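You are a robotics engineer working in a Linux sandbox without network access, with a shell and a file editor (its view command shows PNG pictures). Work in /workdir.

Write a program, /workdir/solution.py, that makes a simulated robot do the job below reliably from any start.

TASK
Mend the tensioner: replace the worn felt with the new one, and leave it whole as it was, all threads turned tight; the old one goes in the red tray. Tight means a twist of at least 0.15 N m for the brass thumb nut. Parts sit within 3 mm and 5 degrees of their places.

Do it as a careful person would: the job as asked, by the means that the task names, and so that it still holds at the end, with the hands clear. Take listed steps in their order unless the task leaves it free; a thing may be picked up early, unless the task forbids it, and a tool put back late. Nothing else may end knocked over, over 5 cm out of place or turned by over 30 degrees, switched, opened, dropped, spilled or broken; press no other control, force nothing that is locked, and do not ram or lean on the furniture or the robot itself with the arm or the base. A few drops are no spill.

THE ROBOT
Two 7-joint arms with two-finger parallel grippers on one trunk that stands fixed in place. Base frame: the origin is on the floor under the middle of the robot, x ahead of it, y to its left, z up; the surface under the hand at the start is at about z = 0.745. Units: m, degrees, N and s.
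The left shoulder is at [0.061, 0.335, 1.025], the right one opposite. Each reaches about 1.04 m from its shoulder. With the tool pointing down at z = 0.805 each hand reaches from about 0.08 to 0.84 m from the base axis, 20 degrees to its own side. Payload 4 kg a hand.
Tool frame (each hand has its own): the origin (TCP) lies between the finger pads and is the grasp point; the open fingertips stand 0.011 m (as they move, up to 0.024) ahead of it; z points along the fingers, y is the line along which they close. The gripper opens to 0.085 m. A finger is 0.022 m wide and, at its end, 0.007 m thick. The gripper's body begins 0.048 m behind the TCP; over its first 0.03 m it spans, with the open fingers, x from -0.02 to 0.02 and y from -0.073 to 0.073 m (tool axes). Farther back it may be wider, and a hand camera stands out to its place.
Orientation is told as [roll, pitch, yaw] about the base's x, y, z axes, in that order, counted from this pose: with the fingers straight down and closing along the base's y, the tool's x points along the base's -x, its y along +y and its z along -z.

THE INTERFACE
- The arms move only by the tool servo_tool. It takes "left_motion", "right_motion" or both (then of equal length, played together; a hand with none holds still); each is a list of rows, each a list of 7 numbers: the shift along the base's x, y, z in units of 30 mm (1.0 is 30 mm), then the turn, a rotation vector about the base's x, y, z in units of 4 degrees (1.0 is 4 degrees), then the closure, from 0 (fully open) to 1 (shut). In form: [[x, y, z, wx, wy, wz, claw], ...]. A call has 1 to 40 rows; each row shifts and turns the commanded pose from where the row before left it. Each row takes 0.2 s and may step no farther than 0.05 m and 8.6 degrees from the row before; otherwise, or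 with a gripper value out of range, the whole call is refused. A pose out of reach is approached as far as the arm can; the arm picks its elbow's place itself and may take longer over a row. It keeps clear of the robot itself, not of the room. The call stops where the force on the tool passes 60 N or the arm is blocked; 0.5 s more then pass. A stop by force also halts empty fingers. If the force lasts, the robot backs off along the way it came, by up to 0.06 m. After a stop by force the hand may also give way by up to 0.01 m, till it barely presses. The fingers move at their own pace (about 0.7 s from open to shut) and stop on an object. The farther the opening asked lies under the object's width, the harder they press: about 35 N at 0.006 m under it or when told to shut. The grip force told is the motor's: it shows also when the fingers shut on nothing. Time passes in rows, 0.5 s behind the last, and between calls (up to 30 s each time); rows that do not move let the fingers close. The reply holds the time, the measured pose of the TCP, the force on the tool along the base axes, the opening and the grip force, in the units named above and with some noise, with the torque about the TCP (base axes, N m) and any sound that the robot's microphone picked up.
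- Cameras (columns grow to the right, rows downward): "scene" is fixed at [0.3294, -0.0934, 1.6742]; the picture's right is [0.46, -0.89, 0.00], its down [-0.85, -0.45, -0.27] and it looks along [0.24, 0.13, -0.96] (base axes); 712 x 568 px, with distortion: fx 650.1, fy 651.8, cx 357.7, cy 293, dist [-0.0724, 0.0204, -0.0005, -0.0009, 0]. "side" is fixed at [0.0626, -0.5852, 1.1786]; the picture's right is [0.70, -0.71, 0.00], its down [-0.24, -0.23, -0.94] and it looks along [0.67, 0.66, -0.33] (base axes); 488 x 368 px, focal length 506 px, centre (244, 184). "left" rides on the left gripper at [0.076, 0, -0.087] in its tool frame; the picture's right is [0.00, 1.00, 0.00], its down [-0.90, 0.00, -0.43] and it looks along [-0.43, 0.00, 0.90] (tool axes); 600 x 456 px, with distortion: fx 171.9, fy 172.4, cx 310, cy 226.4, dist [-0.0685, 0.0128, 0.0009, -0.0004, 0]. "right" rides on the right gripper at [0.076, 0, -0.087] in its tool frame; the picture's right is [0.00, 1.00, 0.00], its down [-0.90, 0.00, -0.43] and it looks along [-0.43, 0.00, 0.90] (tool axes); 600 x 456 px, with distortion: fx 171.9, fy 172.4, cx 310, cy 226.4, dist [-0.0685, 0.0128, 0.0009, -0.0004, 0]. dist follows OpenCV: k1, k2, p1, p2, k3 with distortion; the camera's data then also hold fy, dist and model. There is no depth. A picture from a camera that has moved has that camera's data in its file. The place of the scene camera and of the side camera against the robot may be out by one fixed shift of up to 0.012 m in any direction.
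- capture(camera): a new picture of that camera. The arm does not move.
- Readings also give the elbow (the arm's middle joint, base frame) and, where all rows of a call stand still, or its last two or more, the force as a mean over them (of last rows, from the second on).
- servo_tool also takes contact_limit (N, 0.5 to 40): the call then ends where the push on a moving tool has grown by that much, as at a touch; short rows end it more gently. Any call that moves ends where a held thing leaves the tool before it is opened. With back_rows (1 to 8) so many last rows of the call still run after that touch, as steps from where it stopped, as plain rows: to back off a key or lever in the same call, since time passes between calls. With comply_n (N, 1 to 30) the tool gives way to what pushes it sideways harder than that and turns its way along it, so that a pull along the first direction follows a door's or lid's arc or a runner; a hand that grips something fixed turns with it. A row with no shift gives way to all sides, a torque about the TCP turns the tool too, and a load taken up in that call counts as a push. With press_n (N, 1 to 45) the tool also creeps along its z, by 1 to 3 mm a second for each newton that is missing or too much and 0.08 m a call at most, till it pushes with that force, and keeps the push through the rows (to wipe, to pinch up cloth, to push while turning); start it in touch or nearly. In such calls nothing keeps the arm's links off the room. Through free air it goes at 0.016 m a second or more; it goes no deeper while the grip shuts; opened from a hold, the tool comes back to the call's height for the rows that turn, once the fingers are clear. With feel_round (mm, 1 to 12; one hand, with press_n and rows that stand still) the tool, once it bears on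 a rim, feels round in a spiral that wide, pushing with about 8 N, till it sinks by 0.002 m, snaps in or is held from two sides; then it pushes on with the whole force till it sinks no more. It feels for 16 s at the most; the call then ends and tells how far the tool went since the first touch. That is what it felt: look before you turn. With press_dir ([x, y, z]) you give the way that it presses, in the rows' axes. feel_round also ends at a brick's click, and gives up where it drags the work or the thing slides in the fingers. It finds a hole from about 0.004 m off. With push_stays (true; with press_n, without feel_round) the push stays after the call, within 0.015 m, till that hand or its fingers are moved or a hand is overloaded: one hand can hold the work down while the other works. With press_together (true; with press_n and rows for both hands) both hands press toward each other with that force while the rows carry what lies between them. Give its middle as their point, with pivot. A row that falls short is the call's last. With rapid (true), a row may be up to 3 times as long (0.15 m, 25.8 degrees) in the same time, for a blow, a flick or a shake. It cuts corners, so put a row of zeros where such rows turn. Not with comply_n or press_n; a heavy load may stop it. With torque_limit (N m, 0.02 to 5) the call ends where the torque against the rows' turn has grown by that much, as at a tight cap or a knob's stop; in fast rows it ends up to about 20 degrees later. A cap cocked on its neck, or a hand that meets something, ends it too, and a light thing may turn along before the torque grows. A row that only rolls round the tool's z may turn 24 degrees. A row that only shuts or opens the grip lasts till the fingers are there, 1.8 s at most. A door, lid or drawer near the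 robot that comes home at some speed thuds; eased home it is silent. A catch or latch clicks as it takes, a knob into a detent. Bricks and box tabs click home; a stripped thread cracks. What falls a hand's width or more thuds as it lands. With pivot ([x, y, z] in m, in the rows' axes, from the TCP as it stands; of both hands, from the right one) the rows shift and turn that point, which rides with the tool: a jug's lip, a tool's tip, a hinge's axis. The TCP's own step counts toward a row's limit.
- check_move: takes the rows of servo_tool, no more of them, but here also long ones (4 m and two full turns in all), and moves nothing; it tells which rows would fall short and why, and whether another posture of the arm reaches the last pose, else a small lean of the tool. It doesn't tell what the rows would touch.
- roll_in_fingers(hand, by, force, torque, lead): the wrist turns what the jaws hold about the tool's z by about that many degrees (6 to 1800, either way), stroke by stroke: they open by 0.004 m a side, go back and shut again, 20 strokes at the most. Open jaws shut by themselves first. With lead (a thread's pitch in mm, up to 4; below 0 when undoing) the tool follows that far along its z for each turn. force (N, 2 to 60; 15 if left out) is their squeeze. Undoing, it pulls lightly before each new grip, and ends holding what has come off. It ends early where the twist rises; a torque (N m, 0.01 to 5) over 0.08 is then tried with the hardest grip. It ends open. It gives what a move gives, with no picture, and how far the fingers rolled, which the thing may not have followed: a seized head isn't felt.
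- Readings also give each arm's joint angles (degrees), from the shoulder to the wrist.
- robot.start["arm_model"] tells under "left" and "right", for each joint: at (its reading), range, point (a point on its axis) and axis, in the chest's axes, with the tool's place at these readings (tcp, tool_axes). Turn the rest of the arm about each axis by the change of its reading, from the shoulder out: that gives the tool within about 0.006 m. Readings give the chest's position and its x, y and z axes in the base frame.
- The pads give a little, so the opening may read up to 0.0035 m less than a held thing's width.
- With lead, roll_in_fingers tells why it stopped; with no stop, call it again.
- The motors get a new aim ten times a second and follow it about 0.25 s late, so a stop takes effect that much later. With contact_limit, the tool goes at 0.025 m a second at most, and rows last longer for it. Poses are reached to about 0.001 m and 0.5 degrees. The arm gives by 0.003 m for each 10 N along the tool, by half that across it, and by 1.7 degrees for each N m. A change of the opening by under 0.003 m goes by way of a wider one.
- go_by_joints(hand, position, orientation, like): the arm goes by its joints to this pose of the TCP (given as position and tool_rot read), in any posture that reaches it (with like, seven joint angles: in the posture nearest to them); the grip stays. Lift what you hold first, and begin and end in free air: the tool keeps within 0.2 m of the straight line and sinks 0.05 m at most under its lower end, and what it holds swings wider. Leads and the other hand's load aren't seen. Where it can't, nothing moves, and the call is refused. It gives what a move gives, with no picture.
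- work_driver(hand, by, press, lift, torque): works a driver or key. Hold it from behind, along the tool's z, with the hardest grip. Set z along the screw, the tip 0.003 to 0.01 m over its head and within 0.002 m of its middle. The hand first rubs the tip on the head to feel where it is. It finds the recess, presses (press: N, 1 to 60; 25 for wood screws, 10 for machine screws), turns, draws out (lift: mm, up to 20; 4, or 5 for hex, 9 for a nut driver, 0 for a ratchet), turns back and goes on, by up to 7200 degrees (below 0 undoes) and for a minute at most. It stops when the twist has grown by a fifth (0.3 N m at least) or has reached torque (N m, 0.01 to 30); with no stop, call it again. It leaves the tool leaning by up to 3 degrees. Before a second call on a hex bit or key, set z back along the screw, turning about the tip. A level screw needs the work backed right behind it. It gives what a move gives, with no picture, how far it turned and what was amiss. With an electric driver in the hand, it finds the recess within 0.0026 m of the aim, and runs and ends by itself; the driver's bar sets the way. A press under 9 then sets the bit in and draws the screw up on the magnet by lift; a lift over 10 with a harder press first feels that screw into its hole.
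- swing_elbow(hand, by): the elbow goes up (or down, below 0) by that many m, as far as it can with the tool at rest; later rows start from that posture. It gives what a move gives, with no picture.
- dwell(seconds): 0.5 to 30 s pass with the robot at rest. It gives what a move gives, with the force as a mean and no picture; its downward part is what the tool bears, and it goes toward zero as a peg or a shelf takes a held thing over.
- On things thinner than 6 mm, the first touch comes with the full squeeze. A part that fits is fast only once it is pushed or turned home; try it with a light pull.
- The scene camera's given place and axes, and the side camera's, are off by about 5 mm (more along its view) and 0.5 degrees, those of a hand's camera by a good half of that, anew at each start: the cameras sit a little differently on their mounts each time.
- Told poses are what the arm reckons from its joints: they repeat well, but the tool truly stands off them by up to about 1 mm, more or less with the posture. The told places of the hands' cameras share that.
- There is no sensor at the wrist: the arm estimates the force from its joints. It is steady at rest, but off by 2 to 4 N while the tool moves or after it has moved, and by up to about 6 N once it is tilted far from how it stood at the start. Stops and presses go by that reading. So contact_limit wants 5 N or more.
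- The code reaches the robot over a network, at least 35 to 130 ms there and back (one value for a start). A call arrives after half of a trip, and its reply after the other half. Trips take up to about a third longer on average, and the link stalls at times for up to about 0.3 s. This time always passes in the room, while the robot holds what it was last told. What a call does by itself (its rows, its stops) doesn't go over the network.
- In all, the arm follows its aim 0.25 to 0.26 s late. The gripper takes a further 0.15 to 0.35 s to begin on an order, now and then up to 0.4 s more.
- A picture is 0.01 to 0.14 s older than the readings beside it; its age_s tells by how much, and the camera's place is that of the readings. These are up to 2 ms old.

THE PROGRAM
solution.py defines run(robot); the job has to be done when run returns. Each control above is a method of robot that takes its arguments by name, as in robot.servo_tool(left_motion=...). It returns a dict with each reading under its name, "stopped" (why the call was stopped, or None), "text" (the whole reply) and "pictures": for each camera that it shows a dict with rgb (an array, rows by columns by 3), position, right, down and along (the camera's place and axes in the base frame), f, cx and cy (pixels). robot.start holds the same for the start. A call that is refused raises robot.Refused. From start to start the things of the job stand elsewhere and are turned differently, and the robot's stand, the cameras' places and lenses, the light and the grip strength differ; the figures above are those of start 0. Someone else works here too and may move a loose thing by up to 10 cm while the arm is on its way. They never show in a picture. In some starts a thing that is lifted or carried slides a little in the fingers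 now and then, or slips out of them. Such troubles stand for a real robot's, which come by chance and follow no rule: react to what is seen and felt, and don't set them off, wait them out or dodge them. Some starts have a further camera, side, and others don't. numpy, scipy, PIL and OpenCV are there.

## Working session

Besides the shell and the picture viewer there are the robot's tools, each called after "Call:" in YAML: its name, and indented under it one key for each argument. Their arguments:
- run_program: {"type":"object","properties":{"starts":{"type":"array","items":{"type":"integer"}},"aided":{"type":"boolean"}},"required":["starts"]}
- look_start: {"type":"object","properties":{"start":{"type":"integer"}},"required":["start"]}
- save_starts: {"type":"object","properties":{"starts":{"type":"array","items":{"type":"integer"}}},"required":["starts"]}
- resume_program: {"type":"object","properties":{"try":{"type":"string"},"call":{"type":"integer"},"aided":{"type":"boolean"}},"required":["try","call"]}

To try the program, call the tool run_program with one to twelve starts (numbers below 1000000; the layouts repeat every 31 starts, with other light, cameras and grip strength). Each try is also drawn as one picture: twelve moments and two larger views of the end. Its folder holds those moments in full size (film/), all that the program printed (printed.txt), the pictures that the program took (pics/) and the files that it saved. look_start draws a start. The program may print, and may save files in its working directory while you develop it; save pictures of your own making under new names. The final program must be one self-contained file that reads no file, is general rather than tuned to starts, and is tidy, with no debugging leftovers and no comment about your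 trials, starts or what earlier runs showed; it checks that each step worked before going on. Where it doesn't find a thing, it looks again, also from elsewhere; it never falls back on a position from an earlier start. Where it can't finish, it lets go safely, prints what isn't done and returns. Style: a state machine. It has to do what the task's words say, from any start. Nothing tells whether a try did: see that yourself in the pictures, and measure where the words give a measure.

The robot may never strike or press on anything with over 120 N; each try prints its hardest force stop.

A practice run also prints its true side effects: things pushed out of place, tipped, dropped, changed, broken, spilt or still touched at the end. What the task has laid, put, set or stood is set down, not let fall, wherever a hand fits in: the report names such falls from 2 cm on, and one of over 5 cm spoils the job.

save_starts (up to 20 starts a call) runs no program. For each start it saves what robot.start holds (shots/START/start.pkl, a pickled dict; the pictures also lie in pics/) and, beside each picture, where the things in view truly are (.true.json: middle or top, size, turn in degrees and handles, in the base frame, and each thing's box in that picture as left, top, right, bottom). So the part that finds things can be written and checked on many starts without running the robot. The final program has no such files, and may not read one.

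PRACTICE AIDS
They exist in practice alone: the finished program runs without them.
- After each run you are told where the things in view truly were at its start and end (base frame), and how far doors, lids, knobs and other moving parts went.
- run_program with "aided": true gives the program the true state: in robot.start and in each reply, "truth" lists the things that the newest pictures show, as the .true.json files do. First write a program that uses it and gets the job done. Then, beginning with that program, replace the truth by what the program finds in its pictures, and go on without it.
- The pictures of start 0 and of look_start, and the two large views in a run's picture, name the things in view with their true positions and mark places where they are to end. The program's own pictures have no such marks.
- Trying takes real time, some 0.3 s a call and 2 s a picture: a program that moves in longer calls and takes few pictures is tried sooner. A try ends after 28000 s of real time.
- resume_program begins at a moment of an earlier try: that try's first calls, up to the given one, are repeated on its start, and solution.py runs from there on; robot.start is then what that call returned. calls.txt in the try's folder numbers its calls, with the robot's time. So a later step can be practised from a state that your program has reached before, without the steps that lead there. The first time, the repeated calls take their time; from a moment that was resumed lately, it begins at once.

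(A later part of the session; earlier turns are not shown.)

View /workdir/v/a.png

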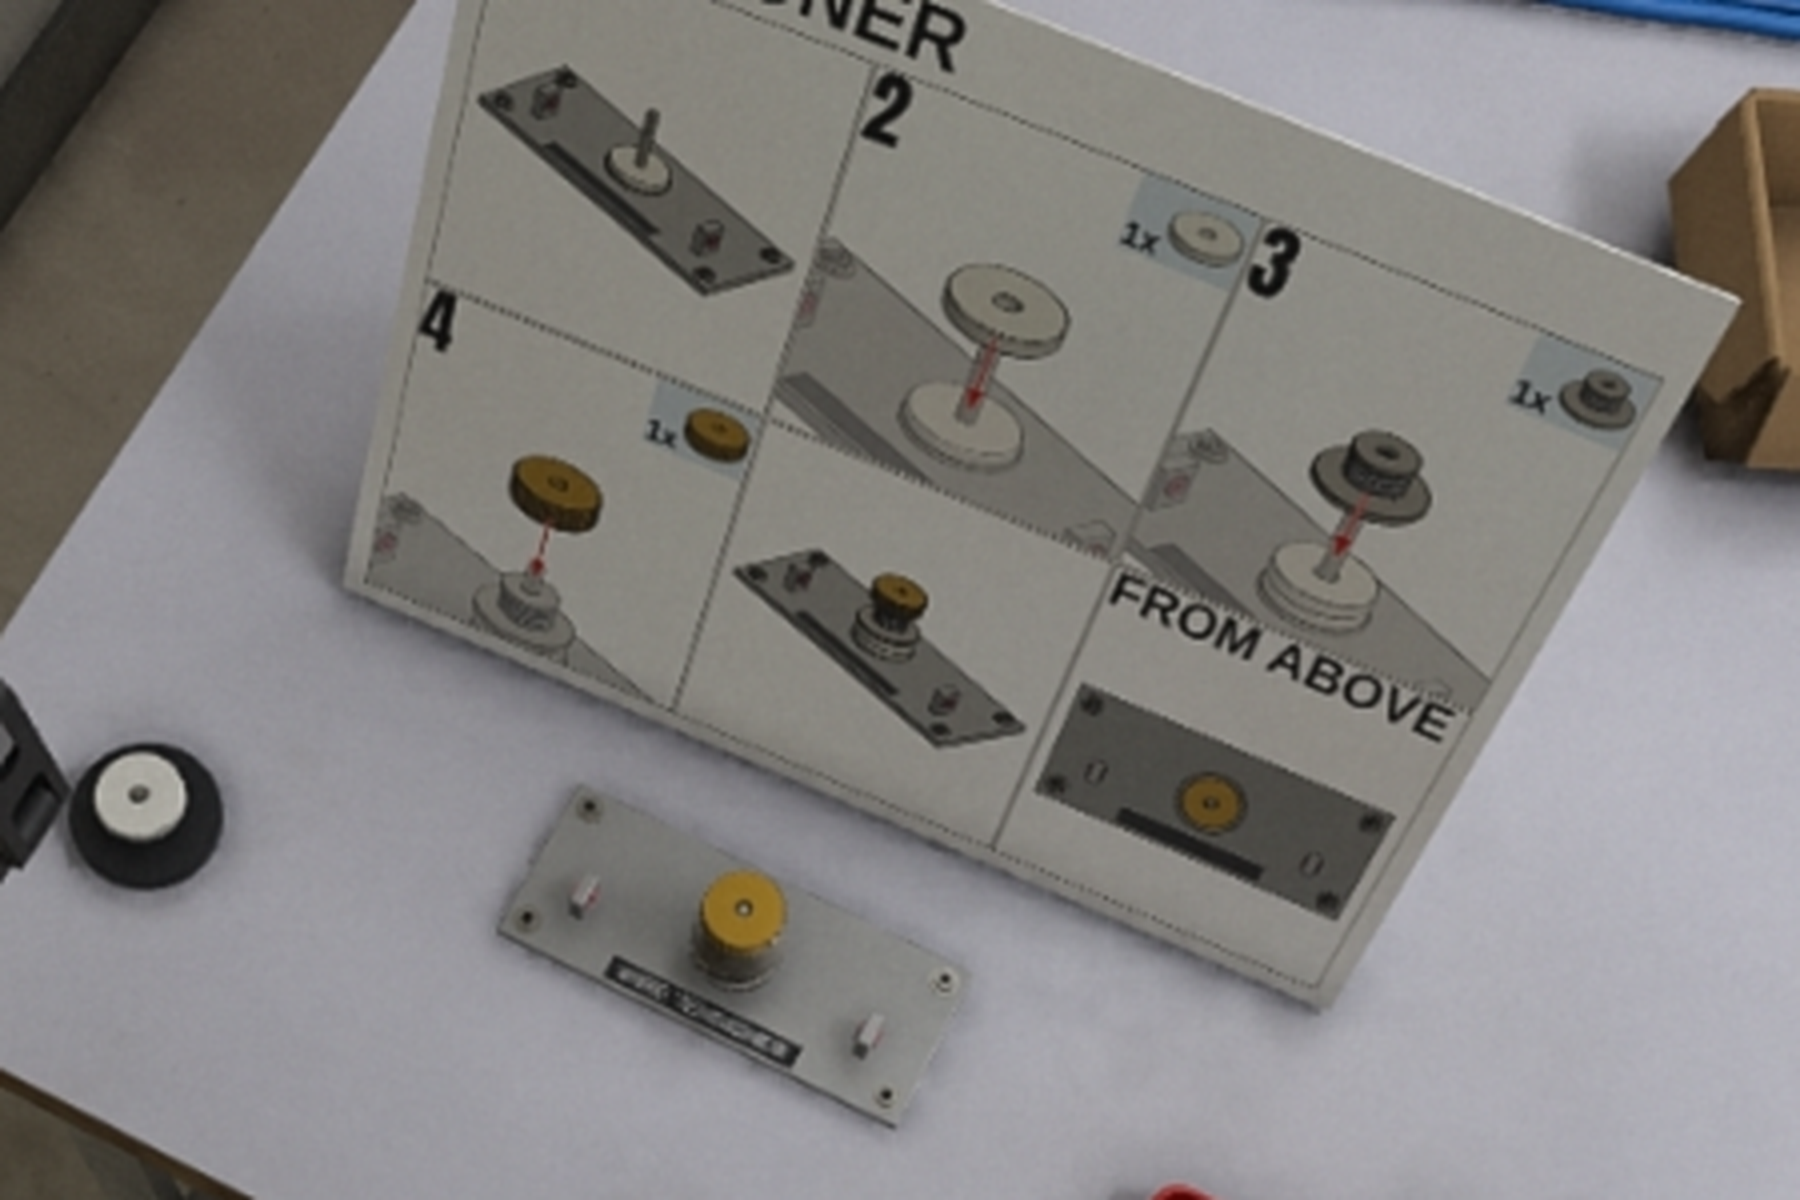

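View /workdir/v/scenes0.png

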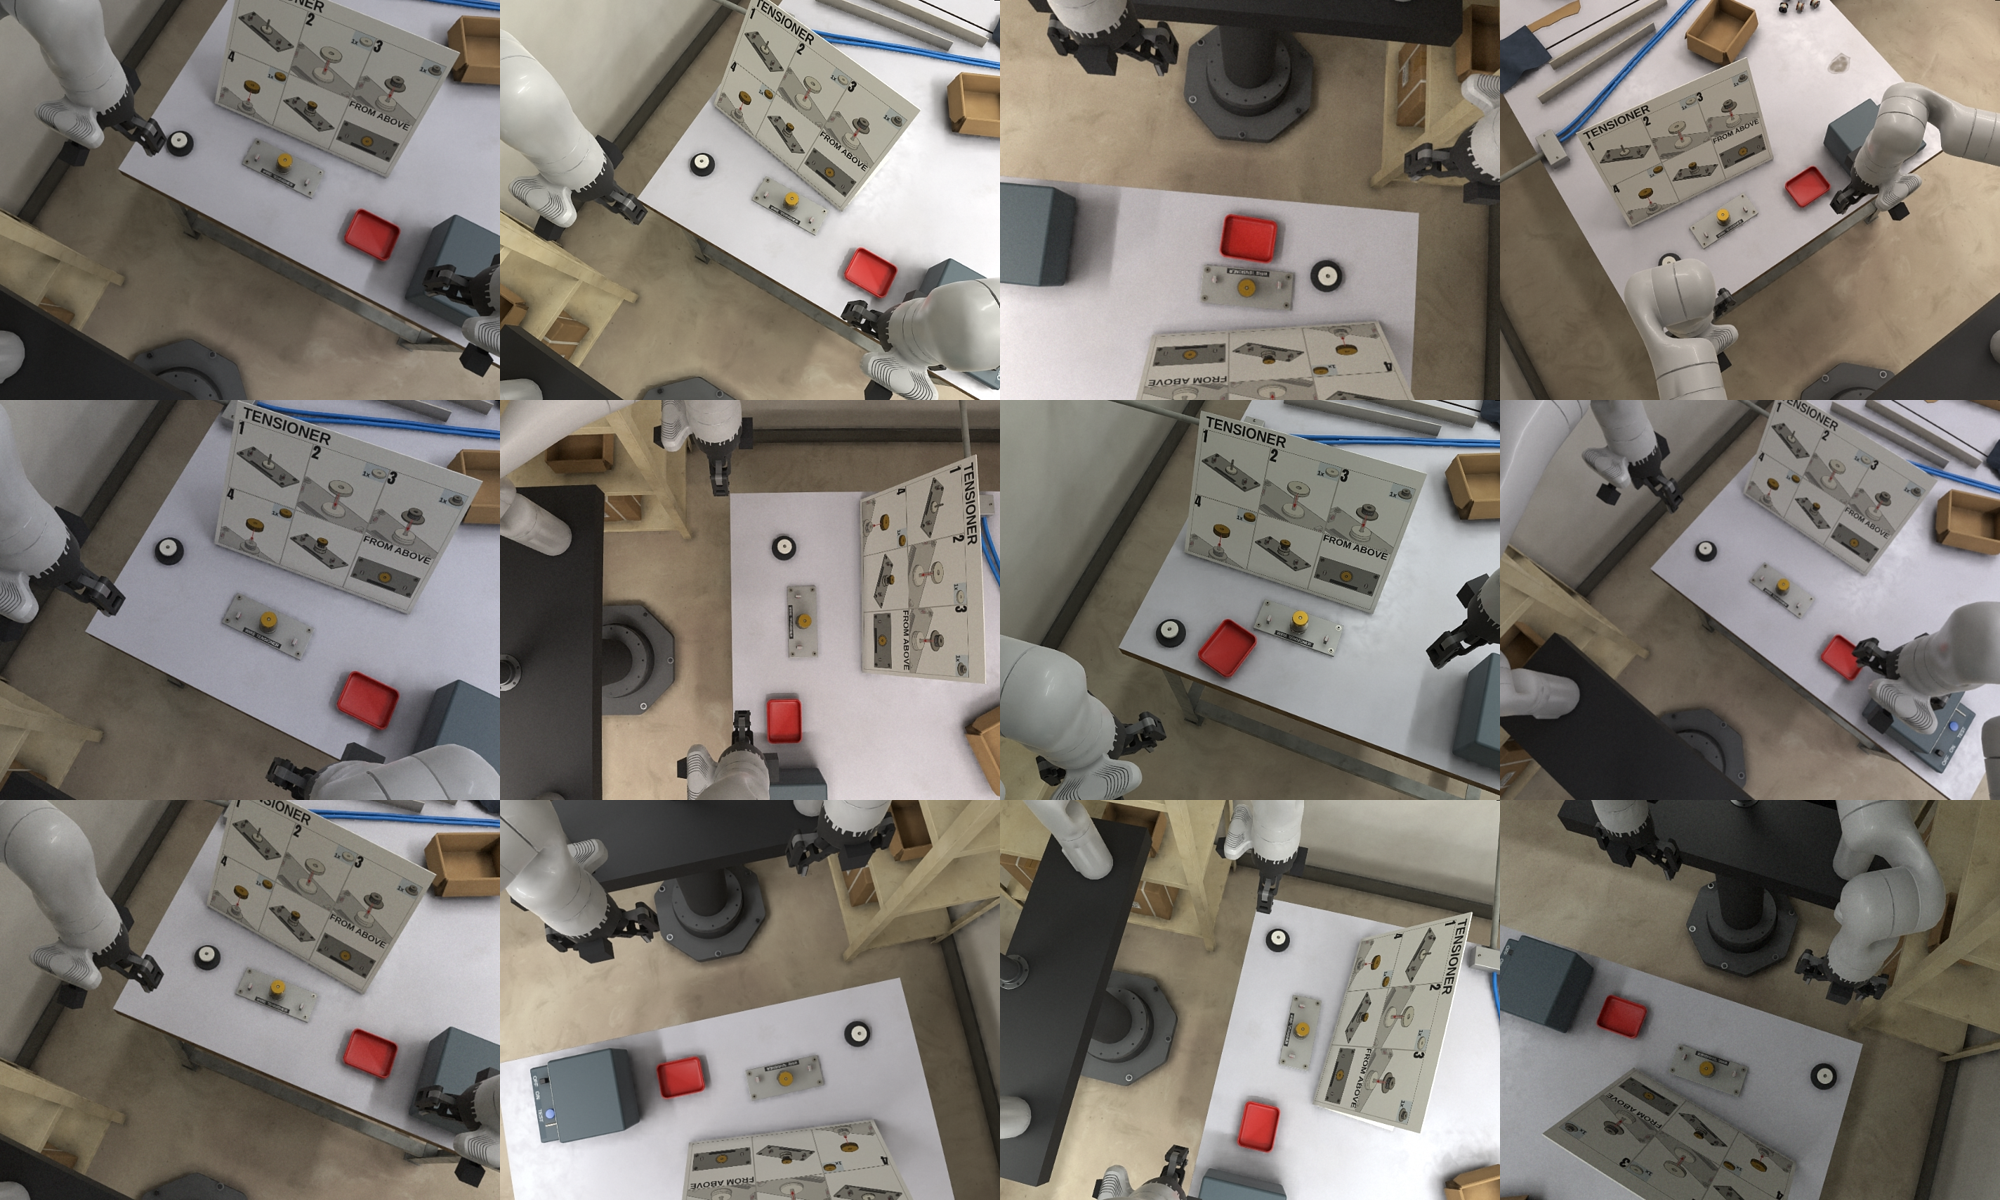

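View /workdir/v/scenes1.png

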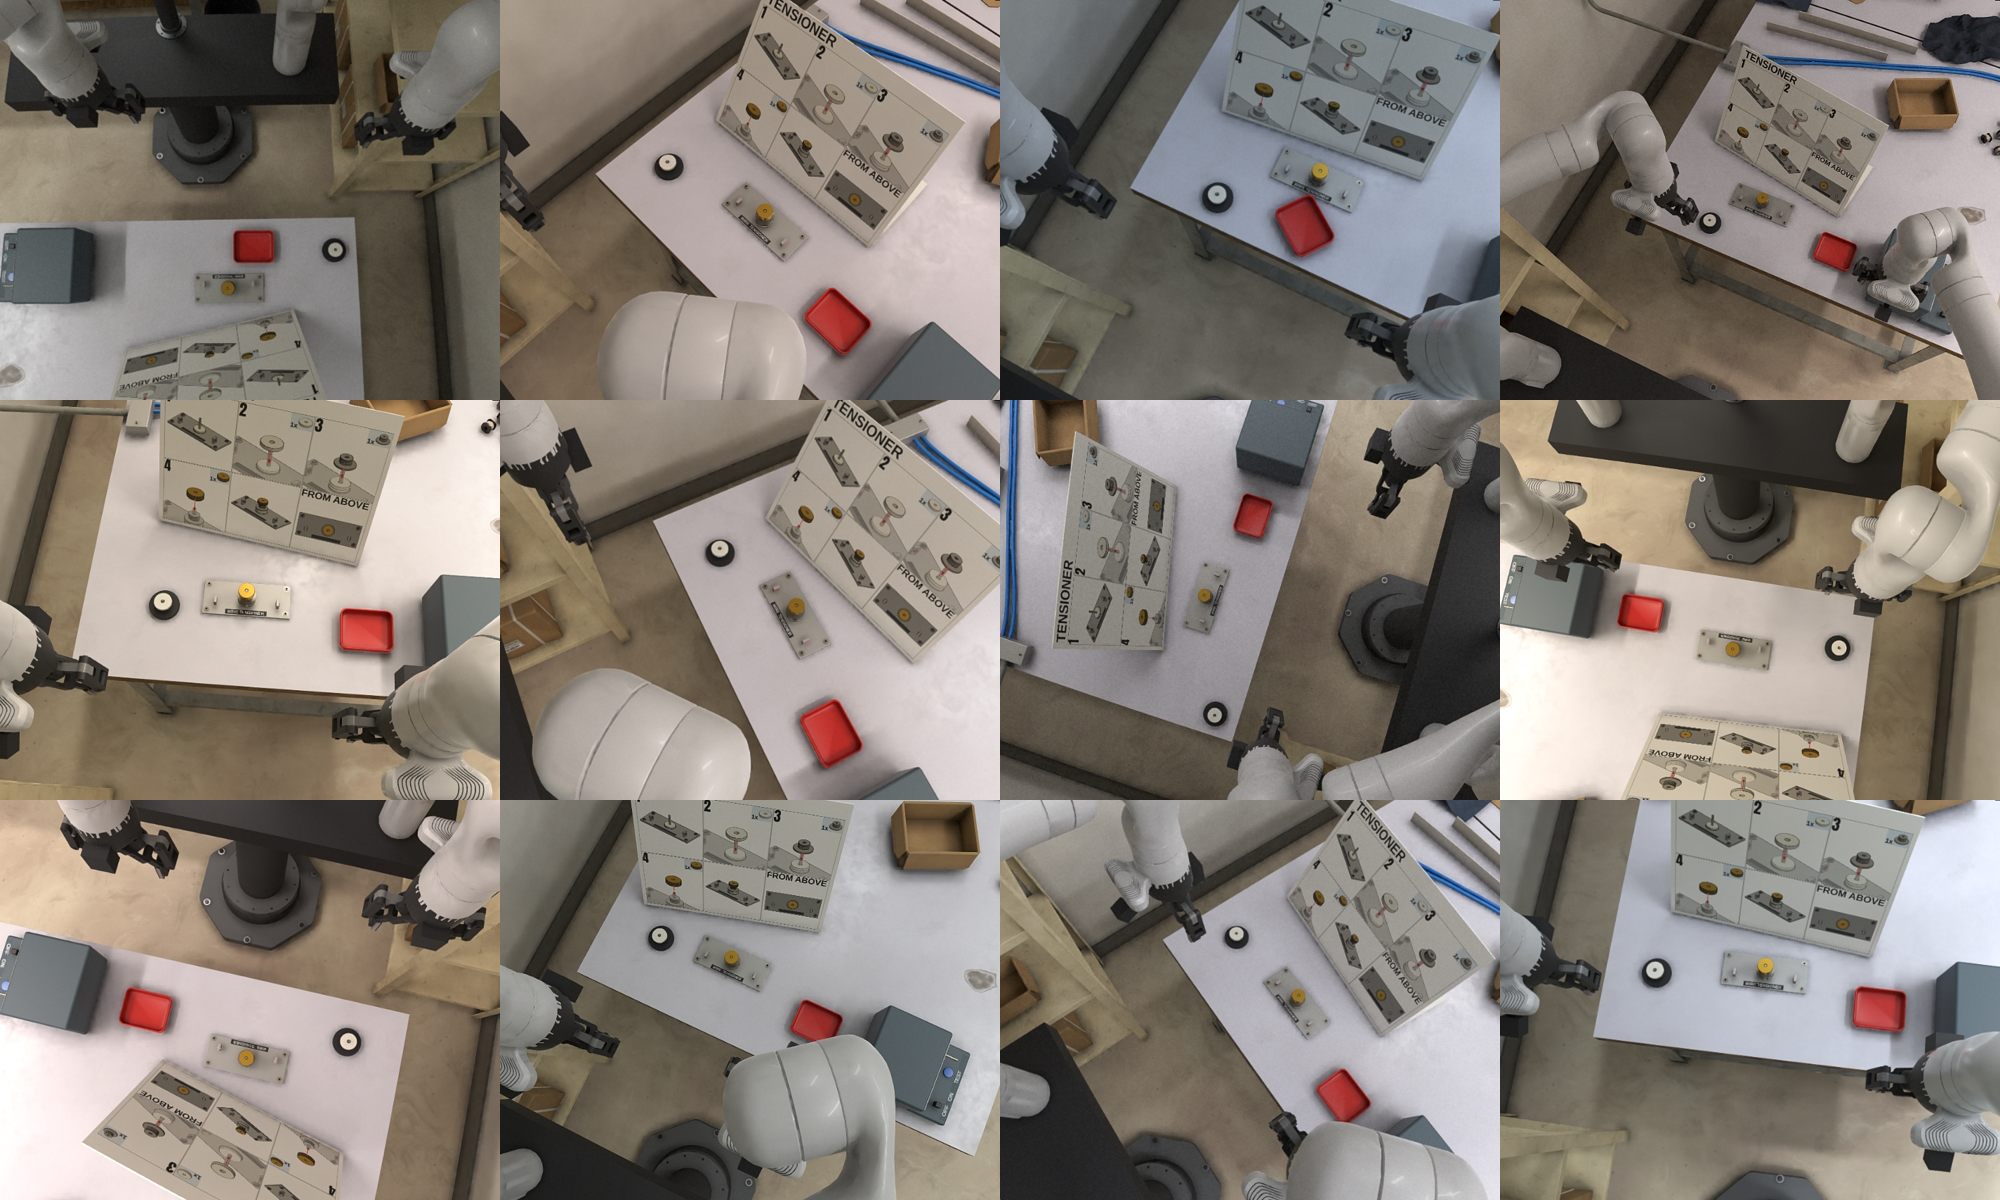

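View /workdir/v/scenes2.png

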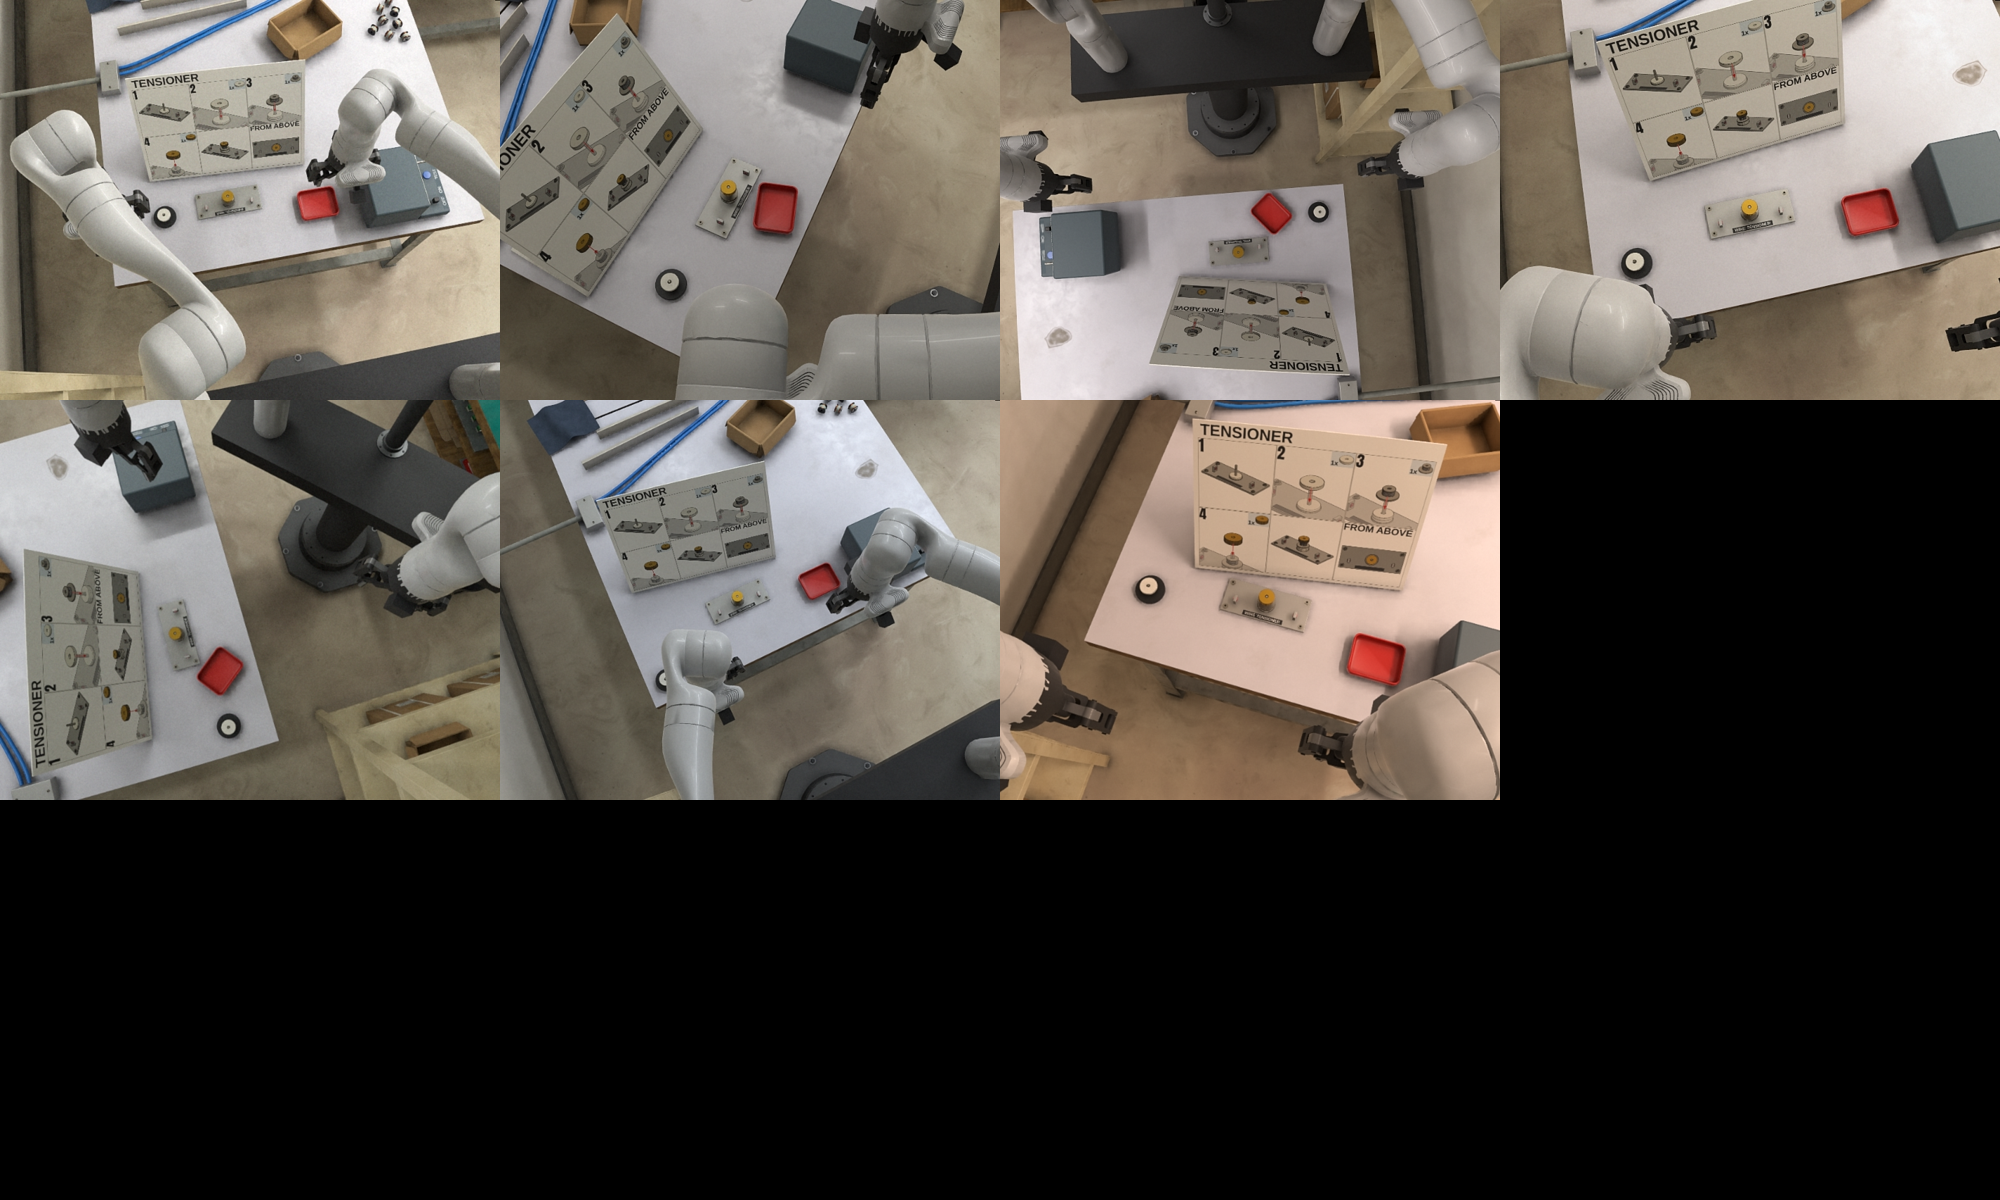

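```bash
cd /workdir; cat > summ.py <<'EOF'
import json,pickle,glob,numpy as np
for s in range(31):
    th={}
    for f in glob.glob(f'shots/{s}/pics/*.true.json'):
        for t in json.load(open(f))['things']: th[t['name']]=t
    d=pickle.load(open(f'shots/{s}/start.pkl','rb'))
    g=lambda n:(f"{th[n]['centre'][0]:.3f},{th[n]['centre'][1]:.3f},{th[n]['yaw']:.0f}" if n in th else '-')
    print(s,'nut',g('brass thumb nut'),'|hold',g('felt holder'),'|tray',g('red tray'),'|test',g('coil turns tester'),'|leaf',g('tensioner leaflet'),'| z',th['brass thumb nut']['foot_top_z'], set(th)-{'brass thumb nut','felt holder','red tray','coil turns tester','tensioner leaflet','new felt','worn felt','scrap dish','sprung pressure disc','tester power slider','blue test button'} or '')
EOF
python3 summ.py
```

```text
0 nut 0.670,0.010,-90 |hold 0.614,0.238,-72 |tray 0.620,-0.220,-90 |test 0.615,-0.442,0 |leaf 0.841,0.012,-87 | z [0.78, 0.793] 
1 nut 0.720,0.060,-90 |hold 0.702,0.292,-104 |tray 0.670,-0.170,-90 |test 0.665,-0.393,0 |leaf - | z [0.78, 0.793] 
2 nut 0.720,0.060,-90 |hold 0.686,0.207,-63 |tray 0.630,0.055,-94 |test 0.665,-0.393,0 |leaf 0.886,0.115,-82 | z [0.78, 0.793] 
3 nut 0.720,0.060,-90 |hold 0.698,0.235,-61 |tray 0.670,-0.170,-90 |test 0.665,-0.393,0 |leaf - | z [0.78, 0.793] 
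4 nut 0.620,0.160,-90 |hold 0.673,0.411,-103 |tray 0.570,-0.070,-90 |test 0.565,-0.292,0 |leaf - | z [0.78, 0.793] 
5 nut 0.670,0.110,-90 |hold 0.630,0.289,-59 |tray 0.620,-0.120,-90 |test 0.615,-0.343,0 |leaf - | z [0.78, 0.793] 
6 nut 0.693,-0.254,-135 |hold 0.784,-0.015,-103 |tray 0.706,-0.106,120 |test 0.334,-0.536,-45 |leaf 0.872,-0.323,-134 | z [0.78, 0.793] 
7 nut 0.620,0.060,-90 |hold 0.582,0.290,-66 |tray 0.570,-0.170,-90 |test 0.565,-0.393,0 |leaf - | z [0.78, 0.793] 
8 nut 0.670,0.010,-90 |hold 0.691,0.188,-86 |tray 0.620,-0.220,-90 |test 0.615,-0.442,0 |leaf - | z [0.78, 0.793] 
9 nut 0.720,0.110,-90 |hold 0.658,0.296,-99 |tray 0.670,-0.120,-90 |test 0.665,-0.343,0 |leaf - | z [0.78, 0.793] 
10 nut 0.670,0.010,-90 |hold 0.571,0.222,-85 |tray 0.620,-0.220,-90 |test 0.615,-0.442,0 |leaf 0.846,0.053,-96 | z [0.78, 0.793] 
11 nut 0.670,0.160,-90 |hold 0.601,0.413,-68 |tray 0.620,-0.070,-90 |test 0.615,-0.292,0 |leaf 0.853,0.186,-101 | z [0.78, 0.793] 
12 nut 0.670,0.160,-90 |hold 0.583,0.422,-99 |tray 0.571,0.222,-91 |test - |leaf - | z [0.78, 0.793] 
13 nut 0.720,0.060,-90 |hold 0.667,0.282,-124 |tray 0.670,-0.170,-90 |test 0.665,-0.392,0 |leaf - | z [0.78, 0.793] 
14 nut 0.720,0.060,-90 |hold 0.605,0.216,-81 |tray 0.622,0.045,-128 |test 0.665,-0.393,0 |leaf - | z [0.78, 0.793] 
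15 nut 0.670,0.010,-90 |hold 0.563,0.117,-115 |tray 0.620,-0.220,-90 |test 0.615,-0.442,0 |leaf - | z [0.78, 0.793] 
16 nut 0.720,0.060,-90 |hold 0.696,0.218,-80 |tray 0.670,-0.170,-90 |test 0.665,-0.393,0 |leaf - | z [0.78, 0.793] 
17 nut 0.720,0.160,-90 |hold 0.646,0.344,-111 |tray 0.670,-0.070,-90 |test 0.665,-0.293,0 |leaf - | z [0.78, 0.793] 
18 nut 0.720,0.160,-90 |hold 0.610,0.426,-90 |tray 0.670,-0.070,-90 |test 0.665,-0.293,0 |leaf - | z [0.78, 0.793] 
19 nut 0.620,0.110,-90 |hold 0.579,0.350,-105 |tray 0.570,-0.120,-90 |test 0.565,-0.343,0 |leaf 0.876,0.177,-87 | z [0.78, 0.793] 
20 nut 0.670,0.110,-90 |hold 0.589,0.308,-59 |tray 0.620,-0.120,-90 |test 0.615,-0.343,0 |leaf - | z [0.78, 0.793] 
21 nut 0.670,0.110,-90 |hold 0.653,0.285,-86 |tray 0.620,-0.120,-90 |test 0.615,-0.342,0 |leaf - | z [0.78, 0.793] 
22 nut 0.670,0.160,-90 |hold 0.652,0.377,-74 |tray 0.620,-0.070,-90 |test 0.615,-0.293,0 |leaf 0.892,0.179,-96 | z [0.78, 0.793] 
23 nut 0.670,0.110,-90 |hold 0.643,0.325,-93 |tray 0.620,-0.120,-90 |test 0.615,-0.343,0 |leaf - | z [0.78, 0.793] 
24 nut 0.620,0.160,-90 |hold 0.608,0.331,-126 |tray 0.570,-0.070,-90 |test 0.565,-0.293,0 |leaf 0.797,0.143,-93 | z [0.78, 0.793] 
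25 nut 0.720,0.060,-90 |hold 0.740,0.271,-112 |tray 0.623,0.047,107 |test 0.665,-0.392,0 |leaf - | z [0.78, 0.793] 
26 nut 0.670,0.010,-90 |hold 0.577,0.249,-65 |tray 0.571,0.111,41 |test 0.615,-0.442,0 |leaf - | z [0.78, 0.793] 
27 nut 0.720,0.060,-90 |hold 0.669,0.293,-118 |tray 0.670,-0.170,-90 |test 0.665,-0.393,0 |leaf - | z [0.78, 0.793] 
28 nut 0.693,-0.255,-135 |hold - |tray - |test 0.334,-0.536,-45 |leaf 0.830,-0.384,-144 | z [0.78, 0.793] 
29 nut 0.720,0.060,-90 |hold 0.605,0.324,-80 |tray 0.670,-0.170,-90 |test 0.665,-0.393,0 |leaf - | z [0.78, 0.793] 
30 nut 0.720,0.060,-90 |hold - |tray 0.670,-0.170,-90 |test 0.665,-0.393,0 |leaf - | z [0.78, 0.793] 
```

```bash
cd /workdir; cat > xlib.py <<'EOF'
import numpy as np, time
from scipy.spatial.transform import Rotation as Rot
def rot(r,h): return Rot.from_euler('xyz',r[h+'_tool_rot'],degrees=True)
class X:
    def __init__(s,robot,h='left'):
        s.robot=robot; s.h=h; s.r=robot.start; s.claw=0.0
    def pos(s): return np.array(s.r[s.h+'_position'])
    def show(s,tag=''):
        r=s.r;h=s.h
        print(tag,'t',r['clock'],'p',r[h+'_position'],'rot',r[h+'_tool_rot'],'F',r[h+'_force'],'T',r[h+'_torque'],'gap',r[h+'_finger_gap'],'gf',r[h+'_grip_force'],'stop',r['stopped'],'pics',list(r.get('pictures',{})))
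    def go(s,p=None,e=None,claw=None,step=0.03,n=None,tag='go',text=False,**kw):
        if claw is not None: s.claw=claw
        d=np.zeros(3) if p is None else np.array(p)-s.pos()
        w=np.zeros(3) if e is None else (Rot.from_euler('xyz',e,degrees=True)*rot(s.r,s.h).inv()).as_rotvec(degrees=True)
        n=n or int(max(1,np.ceil(np.linalg.norm(d)/step),np.ceil(np.linalg.norm(w)/8)))
        rows=[list(d/n/0.03)+list(w/n/4)+[s.claw]]*n
        s.r=s.robot.servo_tool(**{s.h+'_motion':rows},**kw); s.show(tag)
        if text: print(s.r['text'])
        return s.r
    def cap(s,c=None):
        t=time.time(); r=s.robot.capture(camera=c or s.h); return r
    def truth(s,n,r=None):
        for t in (r or s.r).get('truth',[]):
            if t['name']==n: return t
EOF
cat > body.py <<'EOF'
def run(robot):
    x=X(robot)
    print(robot.start['truth'])
    N=np.array([0.67,0.01,0])
    x.go([0.60,0.05,0.95],text=True)
    print(x.r.keys())
    r=x.cap(); print(r['text']); print(r.keys())
    x.go(N+[0,0,0.88]); x.cap()
    x.go(N+[0,0,0.84]); x.cap()
    x.go(N+[0,0,0.815],claw=0.3); x.cap()
    x.go(N+[0.0,0,0.84]); 
    x.go(N+[0.04,0,0.825]); x.cap()
    x.go(N+[0.0,0,0.86]); 
    x.go(N+[-0.045,0,0.81],[0,-30,0],claw=0); x.cap()
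    x.go(N+[-0.02,0,0.80],[0,-30,0],claw=0); x.cap()
    x.go(N+[-0.05,0,0.88],[0,0,0],claw=0)
    H=np.array([0.614,0.238,0])
    x.go(H+[0,0,0.88]); x.cap()
    x.go(H+[0,0,0.80]); x.cap()
    x.go(H+[-0.02,0,0.79],[0,-30,0]); x.cap()
    x.go(H+[0,0,0.85],[0,0,0])
    # fingertip length against opening
    P=np.array([0.59,0.12,0])
    x.go(P+[0,0,0.85])
    for c in (0,0.3,0.45,0.58,0.75,1.0):
        x.go(P+[0,0,0.78],claw=c)
        x.go(n=3)
        x.go(P+[0,0,0.74],step=0.002,contact_limit=5,tag='touch %g'%c,text=(c==0))
        x.go(n=3,tag='rest')
    x.go(P+[0,0,0.85])
EOF
cat xlib.py body.py > solution.py
```

```text
(no output)
```

Call:
run_program:
  starts: [0]
  aided: true

```text
start 0: the program ran to its end; ended at 60 s after 50 calls; force stops 0; side effects: none; picture: runs/003_start0/film.png
truly, at the start (base frame, m): new felt middle [0.614, 0.238, 0.766], turned -72.0 degrees; sprung pressure disc middle [0.67, 0.01, 0.772], turned -90.0 degrees; brass thumb nut middle [0.67, 0.01, 0.786], turned -90.0 degrees; worn felt middle [0.67, 0.01, 0.762], turned -90.0 degrees; scrap dish top [0.62, -0.22, 0.749], turned -90.0 degrees; coil turns tester middle [0.615, -0.442, 0.802], turned 0.0 degrees; felt holder middle [0.614, 0.238, 0.759], turned -72.0 degrees; tester power slider middle [0.565, -0.52, 0.783], slid to 0.0 (shut 0.0, open 0.018); red tray middle [0.62, -0.22, 0.755], turned -90.0 degrees; blue test button middle [0.639, -0.52, 0.776], slid to -0.0 (shut 0.0, open 0.003); tensioner leaflet middle [0.841, 0.012, 0.878], turned -87.0 degrees
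truly, at the end (base frame, m): new felt middle [0.614, 0.238, 0.766], turned -72.0 degrees; sprung pressure disc middle [0.67, 0.01, 0.772], turned -90.0 degrees; brass thumb nut middle [0.67, 0.01, 0.786], turned -90.0 degrees; worn felt middle [0.67, 0.01, 0.762], turned -90.0 degrees; scrap dish top [0.62, -0.22, 0.749], turned -90.0 degrees; felt holder middle [0.614, 0.238, 0.759], turned -72.0 degrees; tensioner leaflet middle [0.841, 0.012, 0.878], turned -87.0 degrees; coil turns tester middle [0.615, -0.442, 0.802], turned 0.0 degrees; tester power slider middle [0.565, -0.52, 0.783], slid to 0.0 (shut 0.0, open 0.018); red tray middle [0.62, -0.22, 0.755], turned -90.0 degrees; blue test button middle [0.639, -0.52, 0.776], slid to -0.0 (shut 0.0, open 0.003)
truly, parts that move: tester power slider slides from 0 (shut) to 18 (open) mm: 0 at the start, 0 to 0 on the way, 0 at the end; blue test button slides from 0 (shut) to 3 (open) mm: -0 at the start, -0 to -0 on the way, -0 at the end
the commanded pose now lies on the row's line, as far along as the tool got pics []
rest t 42.1 p [0.5904, 0.1199, 0.7693] rot [0.7, -17.2, -0.3] F [0.5, 1.0, -0.1] T [-0.15, -0.04, 0.03] gap 0.0472 gf 0.2 stop None pics []
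go t 43.4 p [0.5897, 0.121, 0.7792] rot [0.8, -17.2, -0.3] F [0.1, 0.5, -1.1] T [-0.25, -0.09, 0.03] gap 0.0353 gf 0.1 stop None pics []
go t 44.6 p [0.5897, 0.1209, 0.7792] rot [0.8, -17.2, -0.3] F [-0.2, 1.0, -1.1] T [-0.32, -0.13, -0.01] gap 0.0353 gf 0.0 stop None pics []
touch 0.58 t 46.7 p [0.5899, 0.1199, 0.7707] rot [0.7, -17.2, -0.3] F [0.1, -0.5, -0.7] T [0.02, -0.22, 0.17] gap 0.0353 gf 0.1 stop stopped in row 7 (left hand): the force on the tool changed by as much as was asked; the commanded pose now lies on the row's line, as far along as the tool got pics []
rest t 47.8 p [0.5897, 0.1207, 0.7708] rot [0.7, -17.2, -0.3] F [0.1, -0.1, -0.1] T [-0.03, -0.17, 0.12] gap 0.0353 gf 0.0 stop None pics []
go t 49.1 p [0.5896, 0.1198, 0.7794] rot [0.8, -17.2, -0.3] F [2.4, 0.3, -1.7] T [-0.01, 0.19, 0.17] gap 0.0212 gf 0.1 stop None pics []
go t 50.3 p [0.5896, 0.1198, 0.7794] rot [0.7, -17.2, -0.3] F [2.2, -0.1, -1.9] T [0.01, 0.18, 0.17] gap 0.0212 gf 0.0 stop None pics []
touch 0.75 t 52.3 p [0.5901, 0.1191, 0.7715] rot [0.7, -17.2, -0.3] F [0.1, -0.5, -0.7] T [0.13, -0.02, 0.22] gap 0.0212 gf 0.1 stop stopped in row 7 (left hand): the force on the tool changed by as much as was asked; the commanded pose now lies on the row's line, as far along as the tool got pics []
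rest t 53.5 p [0.5902, 0.1192, 0.7715] rot [0.7, -17.2, -0.3] F [0.1, -0.4, -0.8] T [0.11, -0.02, 0.2] gap 0.0212 gf 0.4 stop None pics []
go t 54.7 p [0.5903, 0.1208, 0.7796] rot [0.7, -17.2, -0.3] F [0.3, 0.3, -0.6] T [0.03, -0.16, 0.15] gap 0.0 gf 25.8 stop None pics []
go t 55.9 p [0.5902, 0.1208, 0.7797] rot [0.7, -17.2, -0.3] F [0.6, 0.5, -0.4] T [0.04, -0.08, 0.12] gap 0.0 gf 25.3 stop None pics []
touch 1 t 58.0 p [0.5901, 0.1203, 0.7713] rot [0.7, -17.2, -0.3] F [0.2, 0.7, -0.8] T [-0.17, -0.16, -0.09] gap 0.0 gf 24.8 stop stopped in row 8 (left hand): the force on the tool changed by as much as was asked; the commanded pose now lies on the row's line, as far along as the tool got pics []
rest t 59.2 p [0.5901, 0.1204, 0.7713] rot [0.7, -17.2, -0.3] F [0.4, 0.4, -0.5] T [-0.14, -0.1, -0.09] gap 0.0 gf 25.1 stop None pics []
go t 60.4 p [0.5898, 0.1203, 0.8502] rot [0.7, -17.3, -0.3] F [1.2, 0.8, -0.9] T [-0.2, 0.27, -0.14] gap 0.0 gf 25.7 stop None pics []
```

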